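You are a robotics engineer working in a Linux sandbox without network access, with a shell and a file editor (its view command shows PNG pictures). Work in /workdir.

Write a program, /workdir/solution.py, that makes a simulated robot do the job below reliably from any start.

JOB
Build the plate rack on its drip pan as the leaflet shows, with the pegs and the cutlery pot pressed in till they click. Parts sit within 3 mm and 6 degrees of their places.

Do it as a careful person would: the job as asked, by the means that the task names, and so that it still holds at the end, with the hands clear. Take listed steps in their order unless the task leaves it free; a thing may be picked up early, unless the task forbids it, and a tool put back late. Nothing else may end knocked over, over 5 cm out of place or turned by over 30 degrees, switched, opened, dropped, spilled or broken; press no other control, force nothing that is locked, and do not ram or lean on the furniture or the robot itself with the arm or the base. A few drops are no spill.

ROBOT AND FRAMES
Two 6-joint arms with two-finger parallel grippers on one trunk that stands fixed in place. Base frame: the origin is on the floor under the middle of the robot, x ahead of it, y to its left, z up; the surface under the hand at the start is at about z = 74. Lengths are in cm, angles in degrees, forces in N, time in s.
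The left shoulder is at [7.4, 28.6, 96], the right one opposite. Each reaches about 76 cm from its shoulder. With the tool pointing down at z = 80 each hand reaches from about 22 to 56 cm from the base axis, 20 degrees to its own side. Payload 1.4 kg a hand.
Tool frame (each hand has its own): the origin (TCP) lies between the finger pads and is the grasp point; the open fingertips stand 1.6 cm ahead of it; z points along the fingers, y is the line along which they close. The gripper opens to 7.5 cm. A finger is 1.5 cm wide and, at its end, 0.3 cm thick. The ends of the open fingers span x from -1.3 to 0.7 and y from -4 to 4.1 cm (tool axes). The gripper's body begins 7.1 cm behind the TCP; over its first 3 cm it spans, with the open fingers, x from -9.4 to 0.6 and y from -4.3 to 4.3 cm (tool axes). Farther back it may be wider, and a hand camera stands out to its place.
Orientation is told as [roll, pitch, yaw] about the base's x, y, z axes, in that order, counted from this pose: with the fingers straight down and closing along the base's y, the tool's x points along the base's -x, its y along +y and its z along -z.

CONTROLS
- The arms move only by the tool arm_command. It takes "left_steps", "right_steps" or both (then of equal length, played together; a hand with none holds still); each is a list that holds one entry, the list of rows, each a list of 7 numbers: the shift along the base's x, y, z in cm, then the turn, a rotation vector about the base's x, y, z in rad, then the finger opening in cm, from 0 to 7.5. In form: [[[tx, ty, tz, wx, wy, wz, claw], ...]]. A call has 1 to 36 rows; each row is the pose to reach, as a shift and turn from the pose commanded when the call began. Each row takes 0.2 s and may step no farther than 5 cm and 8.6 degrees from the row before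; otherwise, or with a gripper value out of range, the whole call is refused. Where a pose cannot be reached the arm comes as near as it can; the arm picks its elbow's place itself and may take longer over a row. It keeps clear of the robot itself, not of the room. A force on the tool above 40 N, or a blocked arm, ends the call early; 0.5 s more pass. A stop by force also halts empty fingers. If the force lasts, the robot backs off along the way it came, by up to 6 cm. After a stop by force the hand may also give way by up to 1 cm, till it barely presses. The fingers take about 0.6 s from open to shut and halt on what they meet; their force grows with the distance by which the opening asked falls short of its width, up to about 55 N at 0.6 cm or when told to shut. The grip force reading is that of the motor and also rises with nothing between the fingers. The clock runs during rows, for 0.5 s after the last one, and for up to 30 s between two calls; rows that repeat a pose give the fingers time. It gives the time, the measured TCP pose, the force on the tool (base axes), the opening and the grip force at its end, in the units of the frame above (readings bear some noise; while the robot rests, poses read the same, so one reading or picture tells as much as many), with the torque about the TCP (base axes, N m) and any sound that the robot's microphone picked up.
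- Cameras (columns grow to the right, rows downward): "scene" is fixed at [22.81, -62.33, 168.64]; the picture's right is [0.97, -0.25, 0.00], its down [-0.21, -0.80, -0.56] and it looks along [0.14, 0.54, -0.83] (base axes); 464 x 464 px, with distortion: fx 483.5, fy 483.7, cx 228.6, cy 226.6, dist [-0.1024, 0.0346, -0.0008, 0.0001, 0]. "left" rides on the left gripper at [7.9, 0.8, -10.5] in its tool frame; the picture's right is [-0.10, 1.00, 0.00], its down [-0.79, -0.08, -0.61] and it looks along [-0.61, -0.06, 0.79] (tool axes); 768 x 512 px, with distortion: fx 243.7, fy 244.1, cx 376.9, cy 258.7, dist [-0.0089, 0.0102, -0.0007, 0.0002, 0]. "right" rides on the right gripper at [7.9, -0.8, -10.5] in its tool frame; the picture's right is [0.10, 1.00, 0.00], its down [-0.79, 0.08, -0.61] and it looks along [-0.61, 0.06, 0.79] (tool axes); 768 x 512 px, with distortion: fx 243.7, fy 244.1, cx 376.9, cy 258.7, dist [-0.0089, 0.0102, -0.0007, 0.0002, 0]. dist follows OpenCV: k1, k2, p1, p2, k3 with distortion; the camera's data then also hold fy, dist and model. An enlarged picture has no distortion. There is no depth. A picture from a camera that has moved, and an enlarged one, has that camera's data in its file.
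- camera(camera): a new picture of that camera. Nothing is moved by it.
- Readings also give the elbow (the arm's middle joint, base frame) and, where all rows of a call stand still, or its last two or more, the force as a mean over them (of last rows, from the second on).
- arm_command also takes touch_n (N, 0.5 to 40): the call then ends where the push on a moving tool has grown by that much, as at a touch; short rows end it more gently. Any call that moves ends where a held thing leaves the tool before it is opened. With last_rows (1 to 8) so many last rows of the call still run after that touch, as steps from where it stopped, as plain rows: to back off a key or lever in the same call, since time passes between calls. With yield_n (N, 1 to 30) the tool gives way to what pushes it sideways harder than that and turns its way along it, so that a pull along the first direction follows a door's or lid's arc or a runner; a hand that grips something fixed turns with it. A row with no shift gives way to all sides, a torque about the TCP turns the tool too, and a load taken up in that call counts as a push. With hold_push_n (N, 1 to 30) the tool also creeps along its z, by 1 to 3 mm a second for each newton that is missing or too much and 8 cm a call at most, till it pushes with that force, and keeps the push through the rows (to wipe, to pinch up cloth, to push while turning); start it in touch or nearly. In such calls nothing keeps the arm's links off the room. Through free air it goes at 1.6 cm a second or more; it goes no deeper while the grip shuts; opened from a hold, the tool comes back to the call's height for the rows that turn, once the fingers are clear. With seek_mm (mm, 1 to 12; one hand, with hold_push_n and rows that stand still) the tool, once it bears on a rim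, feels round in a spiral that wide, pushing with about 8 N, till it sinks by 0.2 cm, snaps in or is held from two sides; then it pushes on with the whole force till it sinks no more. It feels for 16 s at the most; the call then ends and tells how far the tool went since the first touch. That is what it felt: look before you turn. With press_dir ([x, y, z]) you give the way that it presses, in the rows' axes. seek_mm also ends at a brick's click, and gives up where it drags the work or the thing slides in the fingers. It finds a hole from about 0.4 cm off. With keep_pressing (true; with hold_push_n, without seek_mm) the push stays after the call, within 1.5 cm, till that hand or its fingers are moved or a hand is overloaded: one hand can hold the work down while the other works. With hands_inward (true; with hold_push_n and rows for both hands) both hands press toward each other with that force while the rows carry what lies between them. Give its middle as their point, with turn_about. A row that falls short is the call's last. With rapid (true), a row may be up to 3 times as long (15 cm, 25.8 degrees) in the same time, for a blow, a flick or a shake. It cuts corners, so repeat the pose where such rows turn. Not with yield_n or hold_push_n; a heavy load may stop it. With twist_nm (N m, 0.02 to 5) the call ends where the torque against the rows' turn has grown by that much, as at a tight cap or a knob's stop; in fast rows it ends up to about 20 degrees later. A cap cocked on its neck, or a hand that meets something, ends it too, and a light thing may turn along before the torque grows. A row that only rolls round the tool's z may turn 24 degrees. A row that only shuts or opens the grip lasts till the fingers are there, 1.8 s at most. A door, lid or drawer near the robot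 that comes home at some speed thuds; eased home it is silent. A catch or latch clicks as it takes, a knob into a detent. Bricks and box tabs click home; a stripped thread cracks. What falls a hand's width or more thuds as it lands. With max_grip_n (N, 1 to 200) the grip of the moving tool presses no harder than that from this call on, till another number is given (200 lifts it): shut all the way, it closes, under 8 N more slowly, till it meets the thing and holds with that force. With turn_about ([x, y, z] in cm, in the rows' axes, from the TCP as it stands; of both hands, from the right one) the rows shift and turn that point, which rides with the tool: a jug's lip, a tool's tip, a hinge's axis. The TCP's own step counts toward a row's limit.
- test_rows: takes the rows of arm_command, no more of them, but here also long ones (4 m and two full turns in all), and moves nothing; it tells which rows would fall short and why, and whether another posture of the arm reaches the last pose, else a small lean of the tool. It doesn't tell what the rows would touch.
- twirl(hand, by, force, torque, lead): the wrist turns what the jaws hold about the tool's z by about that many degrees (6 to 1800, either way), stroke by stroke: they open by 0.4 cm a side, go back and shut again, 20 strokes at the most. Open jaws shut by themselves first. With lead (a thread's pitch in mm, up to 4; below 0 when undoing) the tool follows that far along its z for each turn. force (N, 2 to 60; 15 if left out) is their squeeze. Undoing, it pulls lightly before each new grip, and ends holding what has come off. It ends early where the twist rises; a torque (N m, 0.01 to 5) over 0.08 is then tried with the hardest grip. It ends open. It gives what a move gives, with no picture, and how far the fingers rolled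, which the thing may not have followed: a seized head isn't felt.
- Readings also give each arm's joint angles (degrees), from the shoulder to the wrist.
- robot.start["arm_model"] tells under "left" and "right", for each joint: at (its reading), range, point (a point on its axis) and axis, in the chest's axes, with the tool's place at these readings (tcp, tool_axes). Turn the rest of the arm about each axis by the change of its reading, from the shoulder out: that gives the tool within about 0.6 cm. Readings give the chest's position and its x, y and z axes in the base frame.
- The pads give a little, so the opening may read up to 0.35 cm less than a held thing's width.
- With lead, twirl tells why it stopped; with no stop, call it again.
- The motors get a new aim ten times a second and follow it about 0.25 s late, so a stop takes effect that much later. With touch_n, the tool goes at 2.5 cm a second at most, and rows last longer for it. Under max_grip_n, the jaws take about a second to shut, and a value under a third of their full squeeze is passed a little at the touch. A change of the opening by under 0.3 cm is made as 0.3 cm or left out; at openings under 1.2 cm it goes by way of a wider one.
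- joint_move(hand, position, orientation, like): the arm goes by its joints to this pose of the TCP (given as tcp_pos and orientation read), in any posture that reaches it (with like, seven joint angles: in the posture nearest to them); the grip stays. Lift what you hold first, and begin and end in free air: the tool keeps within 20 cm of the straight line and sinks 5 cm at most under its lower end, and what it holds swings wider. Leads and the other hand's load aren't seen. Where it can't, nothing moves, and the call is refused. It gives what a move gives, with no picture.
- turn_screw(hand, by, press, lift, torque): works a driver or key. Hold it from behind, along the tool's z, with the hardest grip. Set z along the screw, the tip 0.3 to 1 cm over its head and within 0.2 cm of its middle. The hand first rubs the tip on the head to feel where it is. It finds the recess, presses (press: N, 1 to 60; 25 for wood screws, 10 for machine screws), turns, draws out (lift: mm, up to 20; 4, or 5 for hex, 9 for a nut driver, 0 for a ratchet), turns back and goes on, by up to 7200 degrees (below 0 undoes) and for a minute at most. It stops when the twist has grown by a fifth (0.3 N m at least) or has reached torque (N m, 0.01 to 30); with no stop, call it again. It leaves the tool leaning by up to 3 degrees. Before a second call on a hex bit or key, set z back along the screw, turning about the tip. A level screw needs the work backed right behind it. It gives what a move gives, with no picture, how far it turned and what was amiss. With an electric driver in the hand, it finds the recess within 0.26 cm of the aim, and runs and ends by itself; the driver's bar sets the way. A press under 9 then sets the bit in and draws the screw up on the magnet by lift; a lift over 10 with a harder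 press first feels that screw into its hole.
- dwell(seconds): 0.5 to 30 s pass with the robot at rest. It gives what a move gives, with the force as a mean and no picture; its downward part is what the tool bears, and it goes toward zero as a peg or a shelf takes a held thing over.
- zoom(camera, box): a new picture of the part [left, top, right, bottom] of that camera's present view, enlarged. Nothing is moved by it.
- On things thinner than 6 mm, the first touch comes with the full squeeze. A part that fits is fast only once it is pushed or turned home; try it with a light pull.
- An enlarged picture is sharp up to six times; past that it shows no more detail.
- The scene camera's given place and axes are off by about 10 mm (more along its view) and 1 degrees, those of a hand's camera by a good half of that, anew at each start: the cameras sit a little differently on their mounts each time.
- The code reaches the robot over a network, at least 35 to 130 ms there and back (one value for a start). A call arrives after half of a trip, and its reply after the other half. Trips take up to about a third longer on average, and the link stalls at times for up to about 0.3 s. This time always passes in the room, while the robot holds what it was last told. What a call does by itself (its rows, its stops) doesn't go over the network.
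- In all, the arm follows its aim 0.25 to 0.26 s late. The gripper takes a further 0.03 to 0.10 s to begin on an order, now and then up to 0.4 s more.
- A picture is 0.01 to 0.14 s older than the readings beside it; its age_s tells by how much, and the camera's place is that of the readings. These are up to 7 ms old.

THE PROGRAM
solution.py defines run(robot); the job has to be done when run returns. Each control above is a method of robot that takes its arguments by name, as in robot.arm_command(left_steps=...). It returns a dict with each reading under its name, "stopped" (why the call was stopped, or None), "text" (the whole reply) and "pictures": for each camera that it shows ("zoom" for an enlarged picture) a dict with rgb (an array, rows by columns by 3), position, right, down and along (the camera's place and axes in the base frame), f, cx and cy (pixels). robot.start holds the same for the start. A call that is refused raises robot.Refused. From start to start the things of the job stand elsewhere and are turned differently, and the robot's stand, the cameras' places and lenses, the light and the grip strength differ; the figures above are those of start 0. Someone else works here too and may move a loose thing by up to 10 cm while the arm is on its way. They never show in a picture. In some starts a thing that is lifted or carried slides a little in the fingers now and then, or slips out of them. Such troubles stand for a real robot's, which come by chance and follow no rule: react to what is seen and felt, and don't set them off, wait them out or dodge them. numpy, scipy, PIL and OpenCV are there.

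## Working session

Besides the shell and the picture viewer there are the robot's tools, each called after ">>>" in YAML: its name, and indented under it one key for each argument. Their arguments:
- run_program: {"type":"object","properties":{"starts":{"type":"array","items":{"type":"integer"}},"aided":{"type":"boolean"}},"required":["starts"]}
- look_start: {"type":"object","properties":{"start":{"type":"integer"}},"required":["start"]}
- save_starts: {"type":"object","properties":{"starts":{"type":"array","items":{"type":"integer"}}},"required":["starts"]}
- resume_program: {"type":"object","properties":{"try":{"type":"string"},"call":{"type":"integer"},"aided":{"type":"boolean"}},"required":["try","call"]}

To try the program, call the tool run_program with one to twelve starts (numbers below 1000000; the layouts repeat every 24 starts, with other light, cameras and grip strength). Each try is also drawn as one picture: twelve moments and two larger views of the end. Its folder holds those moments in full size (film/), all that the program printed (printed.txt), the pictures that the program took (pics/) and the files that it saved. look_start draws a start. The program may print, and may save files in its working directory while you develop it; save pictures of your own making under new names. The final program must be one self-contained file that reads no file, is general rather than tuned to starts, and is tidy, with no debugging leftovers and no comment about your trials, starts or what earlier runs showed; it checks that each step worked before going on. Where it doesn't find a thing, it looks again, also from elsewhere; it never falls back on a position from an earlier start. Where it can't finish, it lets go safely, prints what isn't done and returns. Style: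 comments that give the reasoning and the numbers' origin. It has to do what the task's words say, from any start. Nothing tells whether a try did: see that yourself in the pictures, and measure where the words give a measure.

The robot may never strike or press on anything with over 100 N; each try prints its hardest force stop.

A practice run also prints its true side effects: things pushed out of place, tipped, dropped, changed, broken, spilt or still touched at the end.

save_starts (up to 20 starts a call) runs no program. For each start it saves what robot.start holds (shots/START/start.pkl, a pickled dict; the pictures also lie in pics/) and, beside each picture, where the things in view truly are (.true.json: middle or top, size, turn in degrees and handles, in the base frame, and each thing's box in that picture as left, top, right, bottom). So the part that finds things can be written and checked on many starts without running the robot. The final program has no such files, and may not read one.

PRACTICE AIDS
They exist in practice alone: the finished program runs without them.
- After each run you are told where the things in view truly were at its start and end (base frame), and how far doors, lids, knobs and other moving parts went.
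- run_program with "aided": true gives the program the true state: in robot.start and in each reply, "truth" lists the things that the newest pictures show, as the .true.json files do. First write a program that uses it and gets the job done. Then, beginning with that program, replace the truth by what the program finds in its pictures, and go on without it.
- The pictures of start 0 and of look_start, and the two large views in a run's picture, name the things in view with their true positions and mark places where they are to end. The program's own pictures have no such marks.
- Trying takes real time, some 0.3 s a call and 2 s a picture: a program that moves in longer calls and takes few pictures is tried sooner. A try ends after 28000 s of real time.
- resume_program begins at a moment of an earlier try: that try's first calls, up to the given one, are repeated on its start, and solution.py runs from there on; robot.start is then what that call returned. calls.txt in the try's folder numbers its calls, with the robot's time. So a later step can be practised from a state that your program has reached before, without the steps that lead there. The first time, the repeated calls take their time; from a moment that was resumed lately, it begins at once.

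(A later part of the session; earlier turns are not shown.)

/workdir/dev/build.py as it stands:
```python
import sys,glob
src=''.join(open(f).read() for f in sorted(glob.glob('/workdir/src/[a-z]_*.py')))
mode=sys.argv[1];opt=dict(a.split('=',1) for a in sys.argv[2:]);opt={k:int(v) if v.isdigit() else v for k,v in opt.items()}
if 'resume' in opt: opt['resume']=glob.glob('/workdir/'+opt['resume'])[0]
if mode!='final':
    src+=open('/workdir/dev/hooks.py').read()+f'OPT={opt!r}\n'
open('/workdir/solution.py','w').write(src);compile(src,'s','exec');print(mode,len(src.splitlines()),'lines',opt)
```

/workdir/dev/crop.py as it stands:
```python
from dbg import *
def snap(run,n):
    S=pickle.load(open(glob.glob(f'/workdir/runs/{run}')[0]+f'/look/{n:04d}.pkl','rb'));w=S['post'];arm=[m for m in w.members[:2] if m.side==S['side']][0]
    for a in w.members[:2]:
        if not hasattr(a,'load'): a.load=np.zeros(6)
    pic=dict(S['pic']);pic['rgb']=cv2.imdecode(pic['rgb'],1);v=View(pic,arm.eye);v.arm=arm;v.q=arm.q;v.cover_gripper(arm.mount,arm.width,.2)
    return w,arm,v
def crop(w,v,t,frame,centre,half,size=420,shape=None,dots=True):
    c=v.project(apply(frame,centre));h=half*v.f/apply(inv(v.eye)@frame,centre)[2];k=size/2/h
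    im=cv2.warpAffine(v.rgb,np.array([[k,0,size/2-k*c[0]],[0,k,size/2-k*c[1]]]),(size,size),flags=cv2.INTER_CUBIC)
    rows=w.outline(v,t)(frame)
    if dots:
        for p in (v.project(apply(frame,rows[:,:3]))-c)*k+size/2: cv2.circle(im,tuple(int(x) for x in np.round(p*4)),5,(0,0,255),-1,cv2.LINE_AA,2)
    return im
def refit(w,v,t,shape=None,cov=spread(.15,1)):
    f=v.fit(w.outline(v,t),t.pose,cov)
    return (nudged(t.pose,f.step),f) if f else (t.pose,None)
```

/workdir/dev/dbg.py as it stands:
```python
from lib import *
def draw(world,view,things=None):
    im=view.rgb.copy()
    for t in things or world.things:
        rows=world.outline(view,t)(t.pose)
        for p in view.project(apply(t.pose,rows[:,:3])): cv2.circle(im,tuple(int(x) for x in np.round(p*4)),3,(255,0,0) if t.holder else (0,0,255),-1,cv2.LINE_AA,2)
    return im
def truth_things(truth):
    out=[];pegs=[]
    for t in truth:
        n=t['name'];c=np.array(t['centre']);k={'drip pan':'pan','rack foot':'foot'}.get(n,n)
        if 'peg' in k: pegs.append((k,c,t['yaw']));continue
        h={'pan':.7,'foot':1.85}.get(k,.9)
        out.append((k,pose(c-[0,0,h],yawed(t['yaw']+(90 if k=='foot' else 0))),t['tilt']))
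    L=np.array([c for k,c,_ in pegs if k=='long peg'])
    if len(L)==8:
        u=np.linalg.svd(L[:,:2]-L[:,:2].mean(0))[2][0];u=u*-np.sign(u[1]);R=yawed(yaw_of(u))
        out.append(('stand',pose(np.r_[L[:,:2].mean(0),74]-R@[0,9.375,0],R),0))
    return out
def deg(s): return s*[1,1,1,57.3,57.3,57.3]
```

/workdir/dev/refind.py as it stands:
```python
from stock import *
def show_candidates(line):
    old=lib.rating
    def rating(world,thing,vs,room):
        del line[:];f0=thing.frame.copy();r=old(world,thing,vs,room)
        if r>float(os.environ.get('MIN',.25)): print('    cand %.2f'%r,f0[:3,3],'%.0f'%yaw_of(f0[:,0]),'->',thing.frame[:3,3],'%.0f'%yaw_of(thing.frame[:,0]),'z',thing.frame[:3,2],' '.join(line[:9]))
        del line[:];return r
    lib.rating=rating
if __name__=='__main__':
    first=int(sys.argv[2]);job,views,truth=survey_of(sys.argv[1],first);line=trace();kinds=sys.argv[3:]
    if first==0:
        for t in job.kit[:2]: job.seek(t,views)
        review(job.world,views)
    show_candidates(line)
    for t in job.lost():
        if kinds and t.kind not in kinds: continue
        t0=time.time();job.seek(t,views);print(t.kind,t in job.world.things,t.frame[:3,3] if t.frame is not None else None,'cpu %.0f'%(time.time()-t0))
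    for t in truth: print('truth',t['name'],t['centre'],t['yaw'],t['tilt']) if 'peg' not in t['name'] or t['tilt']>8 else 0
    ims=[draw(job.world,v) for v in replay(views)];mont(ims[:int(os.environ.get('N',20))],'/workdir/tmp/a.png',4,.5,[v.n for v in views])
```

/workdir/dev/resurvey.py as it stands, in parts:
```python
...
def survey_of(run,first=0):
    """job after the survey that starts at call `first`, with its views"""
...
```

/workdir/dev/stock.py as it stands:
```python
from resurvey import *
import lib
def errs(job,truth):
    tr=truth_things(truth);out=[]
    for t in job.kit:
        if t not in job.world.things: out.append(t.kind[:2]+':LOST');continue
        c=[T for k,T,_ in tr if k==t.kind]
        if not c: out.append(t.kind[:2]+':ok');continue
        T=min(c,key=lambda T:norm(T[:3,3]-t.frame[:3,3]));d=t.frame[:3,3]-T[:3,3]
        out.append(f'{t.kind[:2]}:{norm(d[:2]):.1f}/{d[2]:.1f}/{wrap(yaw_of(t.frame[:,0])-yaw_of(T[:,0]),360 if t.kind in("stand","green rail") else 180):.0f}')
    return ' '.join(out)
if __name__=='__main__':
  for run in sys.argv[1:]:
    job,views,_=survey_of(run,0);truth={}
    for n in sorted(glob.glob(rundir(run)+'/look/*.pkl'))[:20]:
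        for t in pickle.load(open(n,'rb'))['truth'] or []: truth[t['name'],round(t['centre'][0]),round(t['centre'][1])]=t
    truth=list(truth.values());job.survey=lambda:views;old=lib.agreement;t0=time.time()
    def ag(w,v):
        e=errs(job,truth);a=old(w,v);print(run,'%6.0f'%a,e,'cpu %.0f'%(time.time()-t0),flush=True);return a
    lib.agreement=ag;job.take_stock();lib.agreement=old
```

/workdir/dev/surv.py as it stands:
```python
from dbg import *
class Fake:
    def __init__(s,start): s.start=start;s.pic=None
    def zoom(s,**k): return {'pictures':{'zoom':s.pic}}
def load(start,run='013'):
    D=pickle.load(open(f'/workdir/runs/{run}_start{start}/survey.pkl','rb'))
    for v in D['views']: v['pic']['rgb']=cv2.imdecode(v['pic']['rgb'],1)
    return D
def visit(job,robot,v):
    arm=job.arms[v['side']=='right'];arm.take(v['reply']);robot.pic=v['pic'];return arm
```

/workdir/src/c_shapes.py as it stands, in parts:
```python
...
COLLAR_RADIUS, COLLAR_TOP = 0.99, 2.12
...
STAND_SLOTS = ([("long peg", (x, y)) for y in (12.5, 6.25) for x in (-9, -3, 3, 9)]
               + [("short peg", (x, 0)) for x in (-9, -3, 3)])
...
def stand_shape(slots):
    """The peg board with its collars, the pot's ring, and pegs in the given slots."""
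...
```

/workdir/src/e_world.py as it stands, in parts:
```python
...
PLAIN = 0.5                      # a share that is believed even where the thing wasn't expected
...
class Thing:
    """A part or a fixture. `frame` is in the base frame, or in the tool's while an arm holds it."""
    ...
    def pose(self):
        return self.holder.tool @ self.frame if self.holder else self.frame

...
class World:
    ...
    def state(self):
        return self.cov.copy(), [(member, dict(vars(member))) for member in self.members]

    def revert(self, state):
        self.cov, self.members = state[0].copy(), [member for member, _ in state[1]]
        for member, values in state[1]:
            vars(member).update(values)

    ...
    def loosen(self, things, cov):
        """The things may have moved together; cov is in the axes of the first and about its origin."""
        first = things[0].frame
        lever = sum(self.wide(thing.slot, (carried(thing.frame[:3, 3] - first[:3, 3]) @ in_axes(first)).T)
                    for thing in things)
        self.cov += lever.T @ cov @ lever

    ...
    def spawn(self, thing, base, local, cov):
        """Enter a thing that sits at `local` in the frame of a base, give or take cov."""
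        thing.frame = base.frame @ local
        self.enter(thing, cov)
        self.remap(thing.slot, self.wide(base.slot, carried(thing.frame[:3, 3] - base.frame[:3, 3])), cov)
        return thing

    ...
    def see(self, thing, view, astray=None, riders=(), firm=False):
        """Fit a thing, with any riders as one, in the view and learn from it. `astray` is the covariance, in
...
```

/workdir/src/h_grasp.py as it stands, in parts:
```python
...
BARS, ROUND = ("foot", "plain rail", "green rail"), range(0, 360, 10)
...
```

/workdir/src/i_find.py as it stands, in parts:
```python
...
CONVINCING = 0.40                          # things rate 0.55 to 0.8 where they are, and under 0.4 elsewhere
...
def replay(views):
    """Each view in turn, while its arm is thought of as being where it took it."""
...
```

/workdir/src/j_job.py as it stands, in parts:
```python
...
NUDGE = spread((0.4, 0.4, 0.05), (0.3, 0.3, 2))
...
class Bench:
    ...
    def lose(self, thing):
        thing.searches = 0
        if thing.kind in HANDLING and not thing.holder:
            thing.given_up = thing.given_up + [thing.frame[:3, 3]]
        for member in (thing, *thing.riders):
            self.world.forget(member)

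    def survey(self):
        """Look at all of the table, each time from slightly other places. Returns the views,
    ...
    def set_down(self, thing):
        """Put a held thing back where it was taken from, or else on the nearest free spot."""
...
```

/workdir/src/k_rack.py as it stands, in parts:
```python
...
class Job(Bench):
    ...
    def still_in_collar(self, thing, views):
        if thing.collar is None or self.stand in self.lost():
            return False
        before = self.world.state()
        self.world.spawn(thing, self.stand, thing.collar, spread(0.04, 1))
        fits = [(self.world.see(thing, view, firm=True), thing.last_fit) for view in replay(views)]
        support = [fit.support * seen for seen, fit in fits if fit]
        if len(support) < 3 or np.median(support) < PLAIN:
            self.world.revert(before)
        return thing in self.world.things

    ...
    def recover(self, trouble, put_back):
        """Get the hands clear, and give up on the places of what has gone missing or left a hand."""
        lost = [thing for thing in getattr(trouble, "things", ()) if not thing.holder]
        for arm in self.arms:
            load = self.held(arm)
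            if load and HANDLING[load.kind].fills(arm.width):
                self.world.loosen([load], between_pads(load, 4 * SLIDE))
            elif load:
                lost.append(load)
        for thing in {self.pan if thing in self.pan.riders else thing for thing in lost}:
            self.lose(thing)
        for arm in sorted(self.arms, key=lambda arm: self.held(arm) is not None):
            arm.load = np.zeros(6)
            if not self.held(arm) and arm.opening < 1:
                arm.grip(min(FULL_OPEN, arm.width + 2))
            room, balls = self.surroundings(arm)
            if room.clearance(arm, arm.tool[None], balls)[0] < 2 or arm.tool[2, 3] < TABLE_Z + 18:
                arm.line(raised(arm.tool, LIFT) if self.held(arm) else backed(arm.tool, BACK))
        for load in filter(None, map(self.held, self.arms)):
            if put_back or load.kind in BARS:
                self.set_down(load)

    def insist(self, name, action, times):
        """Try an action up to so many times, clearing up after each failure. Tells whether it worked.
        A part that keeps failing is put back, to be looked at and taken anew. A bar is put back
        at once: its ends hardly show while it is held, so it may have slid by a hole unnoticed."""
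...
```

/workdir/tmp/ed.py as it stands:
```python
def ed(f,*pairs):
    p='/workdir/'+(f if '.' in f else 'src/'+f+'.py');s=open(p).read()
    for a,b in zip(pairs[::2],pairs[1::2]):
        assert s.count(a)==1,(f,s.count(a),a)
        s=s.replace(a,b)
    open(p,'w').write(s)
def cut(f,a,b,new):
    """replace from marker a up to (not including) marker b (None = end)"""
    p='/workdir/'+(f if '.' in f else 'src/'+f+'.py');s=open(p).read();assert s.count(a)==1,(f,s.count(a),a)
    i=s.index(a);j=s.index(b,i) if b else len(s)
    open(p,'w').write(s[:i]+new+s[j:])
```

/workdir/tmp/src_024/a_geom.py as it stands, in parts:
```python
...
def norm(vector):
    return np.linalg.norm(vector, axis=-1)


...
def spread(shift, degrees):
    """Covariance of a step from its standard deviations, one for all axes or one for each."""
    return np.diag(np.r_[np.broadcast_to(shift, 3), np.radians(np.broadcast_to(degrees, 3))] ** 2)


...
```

```bash
cd /workdir; cat > tmp/moves.py <<'E'
import glob,pickle,numpy as np
for r in sorted(glob.glob('runs/02[1-4]_*')+glob.glob('runs/01[36]_*')):
    try: C=pickle.load(open(r+'/calls.pkl','rb'))
    except Exception: continue
    last=None;out=[]
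    for i,(n,k,o) in enumerate(C):
        for t in o.get('truth') or []:
            if t['name']=='drip pan':
                c=np.array(t['centre'])
                if last is not None and np.linalg.norm(c-last)>.6: out.append((i+1,(c-last).round(1).tolist()))
                last=c
    print(r[5:],len(C),out)
E
python tmp/moves.py | awk '{printf "%s; ", $0}'; ls runs/024_start83; head -c 1500 runs/024_start83/calls.txt
```

```text
016_start0 338 []; 016_start3 834 []; 016_start5 364 []; 016_start7 552 []; 016_start8 594 []; 016_start9 329 []; 021_start24 324 []; 021_start26 813 []; 021_start28 630 []; 021_start29 315 []; 021_start30 850 []; 021_start34 573 []; 022_start24 750 []; 022_start26 731 []; 022_start28 592 []; 022_start29 782 []; 022_start30 1303 []; 022_start34 680 []; 023_start25 626 []; 023_start27 972 []; 023_start28 103 []; 023_start29 623 []; 023_start30 718 []; 023_start31 700 []; 023_start32 912 []; 023_start33 486 []; 023_start34 743 []; 023_start35 290 []; 023_start48 678 []; 023_start50 1435 []; 024_start72 686 []; 024_start73 843 []; 024_start74 760 []; 024_start75 806 []; 024_start76 980 []; 024_start77 226 []; 024_start78 583 []; 024_start79 1278 []; 024_start80 319 []; 024_start81 888 []; 024_start82 903 []; 024_start83 941 []; calls.pkl
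calls.txt
film
film.png
log.txt
look
pics
printed.txt
snap
solution.py
1 2.6 s arm_command
2 5.1 s arm_command
3 5.2 s zoom
4 7.3 s arm_command
5 7.4 s zoom
6 9.9 s arm_command
7 10.0 s zoom
8 12.5 s arm_command
9 12.6 s zoom
10 15.4 s arm_command
11 15.5 s zoom
12 17.2 s arm_command
13 17.3 s zoom
14 19.1 s arm_command
15 19.2 s zoom
16 21.5 s arm_command
17 21.6 s zoom
18 24.0 s arm_command
19 24.1 s zoom
20 26.2 s arm_command
21 26.3 s zoom
22 30.0 s arm_command
23 30.1 s zoom
24 31.9 s arm_command
25 32.0 s zoom
26 34.5 s arm_command
27 34.6 s zoom
28 37.1 s arm_command
29 37.2 s zoom
30 40.0 s arm_command
31 40.2 s zoom
32 41.8 s arm_command
33 41.9 s zoom
34 43.8 s arm_command
35 43.9 s zoom
36 46.1 s arm_command
37 46.2 s zoom
38 48.7 s arm_command
39 48.8 s zoom
40 50.8 s arm_command
41 50.9 s zoom
42 82.6 s arm_command
43 85.3 s arm_command
44 85.4 s zoom
45 87.4 s arm_command
46 89.2 s arm_command
47 89.3 s zoom
48 91.4 s arm_command
49 92.8 s arm_command
50 94.6 s arm_command
51 98.3 s arm_command
52 98.4 s zoom
53 100.1 s arm_command
54 101.3 s arm_command
55 103.1 s arm_command
56 103.2 s zoom
57 104.6 s arm_command
58 106.0 s arm_command
59 107.4 s arm_command
60 107.5 s zoom
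61 109.9 s arm_command
62 111.1 s arm_command
63 112.1 s arm_command
64 113.9 s arm_command
65 117.9 s arm_command
66 118.0 s zoom
67 120.1 s arm_command
68 120.2 s zoom
69 122.9 s arm_command
70 123.0 s zoom
71 126.2 s arm_command
72 126.3 s zoom
73 128.2 s arm_command
74 128.3 s zoom
75 130.5 s arm_command
76 130.6 s zoom
77 133.2 s arm_command
78 133.3 s zo
```

```bash
cd /workdir/tmp; cat > e47.py <<'E'
from ed import *
ed('k_rack','''        """Get the hands clear, and give up on the places of what has gone missing or left a hand."""
        lost = [thing for thing in getattr(trouble, "things", ()) if not thing.holder]
''','''        """Get the hands clear, and give up on the places of the parts that have gone missing or left a hand.
        The pan and the rack have more likely shown badly than moved, so a survey has to tell."""
        lost, rack = {thing for thing in getattr(trouble, "things", ()) if not thing.holder}, [self.pan, *self.pan.riders]
''','''                lost.append(load)
        for thing in {self.pan if thing in self.pan.riders else thing for thing in lost}:
            self.lose(thing)
''','''                lost.add(load)
        for thing in lost.difference(rack).intersection(self.world.things):
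            self.lose(thing)
''','''            if put_back or load.kind in BARS:
                self.set_down(load)
''','''            if put_back or load.kind in BARS:
                self.set_down(load)
        if lost.intersection(rack, self.world.things):
            self.world.loosen(rack, NUDGE)
            self.survey()
''')
E
python e47.py; cd ../dev; export OMP_NUM_THREADS=1 OPENBLAS_NUM_THREADS=1; cat > collar.py <<'E'
from refind import *
for a in sys.argv[1:]:
    r,n=a.split(':');job,views,truth=survey_of(r,int(n));out=[]
    pegs=[(t['name'],np.array(t['centre']),t['tilt']) for t in truth if 'peg' in t['name']]
    old=job.stand.shape
    for slot in STAND_SLOTS:
        job.stand.shape=stand_shape([s for s in job.slots if s!=slot])
        t=Thing(slot[0]);before=job.world.state();job.world.spawn(t,job.stand,pose((*slot[1],COLLAR_TOP)),spread(0.04,1))
        there=any(k==slot[0] and norm(c[:2]-t.frame[:2,3])<1.5 and tl<8 for k,c,tl in pegs)
        fits=[(job.world.see(t,v,firm=True),t.last_fit) for v in replay(views)];s=[f.support*k for k,f in fits if f];job.world.revert(before)
        out.append(f"{'IN' if slot in job.slots else 'T' if there else '--'}{np.median(s)*100:.0f}")
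    print(a,' '.join(out),flush=True)
E
python collar.py 024_start76:399 024_start76:435 024_start74:149 024_start83:368 024_start73:616 & python collar.py 024_start72:441 024_start78:502 024_start82:440 024_start79:751 024_start80:288; wait; MIN=.36 python refind.py 024_start81 272 "green rail" | grep -v truth | cut -c1-150
```

```text
024_start72:441 IN71 --0 IN69 IN72 --0 --0 --0 --0 IN59 IN56 IN58
024_start76:399 --0 IN74 IN76 IN73 --0 --17 IN69 IN68 IN62 IN66 IN60
024_start78:502 IN78 --0 --0 --0 --0 --0 --0 --0 IN68 IN62 IN59
024_start76:435 --0 IN76 IN74 IN76 --0 --0 IN69 IN72 IN60 IN60 IN61
024_start82:440 IN76 IN69 IN73 IN74 --0 --0 IN69 --0 IN65 IN61 IN64
024_start74:149 IN75 IN75 IN75 IN74 IN70 IN63 IN68 IN71 IN60 IN62 IN59
024_start79:751 IN78 --0 --0 IN75 --0 --0 --0 --0 IN54 IN61 IN55
024_start83:368 IN71 IN75 IN74 IN76 IN71 IN72 IN72 IN67 IN55 IN66 IN64
024_start80:288 IN73 IN78 IN74 --0 --0 IN66 IN71 --0 IN62 IN61 IN60
024_start73:616 --0 --0 --0 --0 --0 --0 --0 --0 IN54 --0 IN55
    cand 0.70 [51.24 65.83 74.6 ] 0 -> [51.29 65.54 74.68] 1 z [0.02 0.15 0.99] 284l+72/83:0.36 286l+69/76:0.22 288l+70/79:0.05 282l+67/84:0.12
    cand 0.54 [51.24 65.83 74.6 ] 180 -> [51.35 65.63 74.58] -179 z [0.02 0.14 0.99] 284l+63/49:0.35 286l+64/53:0.23 288l+64/52:0.05 282l+60/54:0.13
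green rail True [51.29 65.54 74.68] cpu 7
```

```bash
cd /workdir/tmp; python - <<'E'
from ed import *
ed('k_rack','np.median(support) < PLAIN:','np.median(support) < CONVINCING:')
E
cd ..; grep -H "recover no hand" runs/02[34]*/log.txt | sed 's/runs.//; s/.log.txt//; s/recover no hand can bring//' | cut -c1-70; cat tmp/crop.py
```

```text
023_start28:[102] t156  a foot to its place
023_start28:[102] t156  a foot to its place
023_start28:[102] t156  a foot to its place
023_start28:[102] t156  a foot to its place
023_start28:[102] t156  a foot to its place
023_start33:[483] t675  a long peg to its place
023_start33:[484] t677  a long peg to its place
023_start33:[484] t677  a long peg to its place
023_start33:[484] t677  a long peg to its place
023_start33:[484] t677  a long peg to its place
023_start33:[484] t677  a long peg to its place
023_start33:[484] t677  a long peg to its place
023_start50:[905] t1183  a pot to its place
023_start50:[1011] t1331  a pot to its place
023_start50:[1117] t1481  a pot to its place
023_start50:[1223] t1630  a pot to its place
023_start50:[1329] t1777  a pot to its place
023_start50:[1435] t1923  a pot to its place
024_start72:[109] t185  a foot to its place
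024_start76:[735] t1083  a long peg to its place
024_start79:[945] t1578  a long peg to its place
024_start79:[1054] t1799  a long peg to its place
024_start81:[272] t389  a green rail to its place
024_start81:[309] t448  a green rail to its place
import sys;sys.path.insert(0,'/workdir/dev')
from refind import *
first=int(sys.argv[2]);job,views,truth=survey_of(sys.argv[1],first);lost=job.lost()
for t in lost: job.seek(t,views)
at=np.array(eval(sys.argv[3])) if len(sys.argv)>3 else lost[-1].frame[:3,3]
ims=[];ns=[]
for v in replay(views):
    p=v.project(at)
    if v.shows(p,40):
        im=draw(job.world,v,[t for t in lost if t in job.world.things] or None);r=int(v.f*11/norm(v.eye[:3,3]-at))
        ims.append((norm(v.eye[:3,3]-at),cv2.resize(cv2.getRectSubPix(im,(2*r,2*r),tuple(map(float,p))),(420,420),interpolation=cv2.INTER_CUBIC),v.n))
ims.sort(key=lambda x:x[0]);ims=ims[:6];mont([i[1] for i in ims],'/workdir/tmp/a.png',3,1,[i[2] for i in ims])
```

```bash
cd /workdir/dev; export OMP_NUM_THREADS=1 OPENBLAS_NUM_THREADS=1; (python layouts.py 0 1 2 3 4 5 > /tmp/la.txt 2>&1 & python layouts.py 6 7 8 9 10 11 > /tmp/lb.txt 2>&1; wait); cut -c1-250 /tmp/la.txt /tmp/lb.txt | tail -40; cd ..; rm -rf runs/00* runs/01[0-5]_*; du -sh runs
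```

```text
0 (32,5,-2) f:Rx-0z4.0l45 f:Lx0z2.2l10 p:Lx0z2.2l10 p:Lx0z2.2l10 g:Lx0z2.2l10 => g:Rx-5z0.9l90 => g:Lx0z2.2l10 p:Rx-0z4.0l60 cpu 43 t 644 
    90/15/24 111/23/29 116/23/29 90/43/35 113/15/35 78/23/35 83/23/35 89/33/35 86/33/35 70/23/35 109/33/35 130/23/35
1 (37,12,-90) f:Lx0z2.2l10 f:Lx0z2.2l10 p:Lx0z2.2l10 p:Lx0z2.2l10 g:Lx0z2.2l10 p:Lx-0z2.2l105 => p:Rx0z6.6l15 cpu 42 t 589 
    87/15/24 87/15/24 86/15/24 89/15/29 100/23/29 108/23/29 98/23/29 84/23/29 120/23/29 59/33/35 73/23/35 138/23/35
2 (45,11,-90) f:Lx0z2.2l10 f:Lx0z2.2l10 p:Lx0z2.2l10 p:Lx0z2.2l10 g:Lx0z2.2l10 l:Rx0z7.5l46 p:Rx-0z2.2l105 => p:Lx0z6.6l15 cpu 37 t 587 
    91/15/24 95/15/24 86/15/29 81/15/29 95/15/24 87/15/24 90/15/29 88/15/29 83/15/29 91/23/29 91/23/29 62/23/29
3 (45,2,10) f:Lx0z2.2l10 f:Lx0z2.2l30 p:Lx0z2.2l10 p:Lx0z2.2l10 g:Lx6z2.2l30 => g:Rx-6z2.1l40 p:Rx-0z2.2l105 => p:Lx0z7.6l33 cpu 30 t 602 
    92/15/24 88/15/24 88/15/24 92/23/29 98/15/29 101/15/29 92/15/29 104/15/29 97/15/35 66/23/35 78/23/35 84/15/29
4 (45,15,-85) f:Lx0z2.2l10 f:Lx0z2.2l10 p:Lx0z2.2l10 p:Lx-3z2.2l30 g:Lx0z2.2l10 l:Lx0z7.5l46 p:Rx-0z2.2l75 => p:Lx0z7.6l15 cpu 36 t 595 
    90/15/24 87/15/24 93/15/24 91/15/29 91/15/24 93/15/24 90/15/29 88/15/29 78/15/24 88/15/29 70/23/29 91/15/24
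5 (36,6,-90) f:Lx2z2.2l10 f:Lx-8z2.2l12 p:Lx0z2.2l10 p:Lx0z2.2l10 g:Lx0z2.2l10 p:Rx0z6.6l46 cpu 39 t 587 
    88/15/24 87/15/24 86/15/29 84/15/29 110/23/29 99/23/29 92/15/29 83/23/29 137/15/29 74/23/29 87/23/35 130/23/29
6 (49,6,-98) p:Rx-0z4.0l105 SET[_-9.9_-14.7] f:Lx0z2.2l10 f:Lx0z2.2l20 p:Lx-3z2.2l20 => p:Rx12z2.2l20 p:Lx0z2.2l10 g:Lx0z2.2l10 l:Rx0z7.5l52 l:Rx0z7.5l46 p:Rx-0z2.2l105 => p:Lx0z6.6l15 cpu 25 t 642 
    95/15/24 94/15/24 89/15/29 86/15/29 91/15/24 89/15/24 87/15/24 89/15/29 102/15/24 95/23/29 91/15/24 64/23/29
7 (50,5,-7) f:Lx0z2.2l10 f:Lx0z4.1l35 p:Lx0z2.2l10 p:Lx0z2.2l10 g:Lx0z2.2l20 l:Rx0z7.5l52 p:Rx-0z2.2l105 => p:Lx0z6.6l40 cpu 21 t 594 
    96/15/24 92/15/24 88/15/24 93/15/24 102/15/35 83/15/35 88/15/29 91/15/24 69/15/35 85/23/35 88/23/29 66/15/29
8 (50,12,-90) f:Lx0z2.2l10 f:Lx0z2.2l20 p:Lx0z2.1l40 p:Lx0z2.2l10 g:Lx0z2.2l10 l:Lx0z7.5l52 l:Rx0z7.5l52 l:Rx0z7.5l46 l:Rx0z7.5l52 p:Rx-0z4.0l105 => p:Lx0z7.6l25 cpu 27 t 592 
    89/15/29 93/15/24 90/15/29 85/15/29 92/15/24 89/15/24 86/15/29 91/15/29 65/15/29 101/15/29 93/15/29 110/15/29
9 (43,13,-12) f:Lx0z2.2l10 f:Lx0z2.2l20 p:Lx0z2.2l10 p:Lx0z2.2l10 g:Lx0z2.2l30 l:Lx0z7.5l46 p:Rx-0z2.2l105 => p:Lx0z6.6l15 cpu 30 t 602 
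    86/15/29 90/15/24 94/15/24 94/23/29 105/15/35 100/15/35 96/23/29 106/23/29 87/23/35 90/23/29 75/23/29 67/15/29
10 (41,-4,-93) p:Rx-0z6.5l105 SET[_7.5_-1.5] f:Lx0z2.2l10 f:Rx-2z2.2l30 p:Lx-3z2.2l20 p:Lx0z2.2l10 g:Lx0z2.2l10 p:Rx0z6.6l46 cpu 32 t 612 
    91/15/24 85/15/24 90/15/29 79/15/29 84/15/24 83/15/24 87/15/29 84/15/29 93/23/29 88/23/29 85/23/29 78/23/29
11 (49,10,-90) f:Lx0z2.2l10 f:Lx-2z2.1l40 p:Lx0z2.2l30 p:Lx0z2.2l10 g:Lx0z2.2l10 l:Rx0z7.5l46 l:Rx0z7.5l46 p:Rx0z2.2l90 => p:Lx0z6.6l25 cpu 30 t 593 
    89/15/24 88/15/24 85/15/29 81/15/29 94/15/24 93/15/24 89/15/29 84/15/29 66/15/29 97/15/29 96/15/29 61/23/29
18G	runs
```

```bash
cd /workdir; python dev/build.py dev minutes=110 troubles=16
```

```text
dev 2438 lines {'minutes': 110, 'troubles': 16}
```

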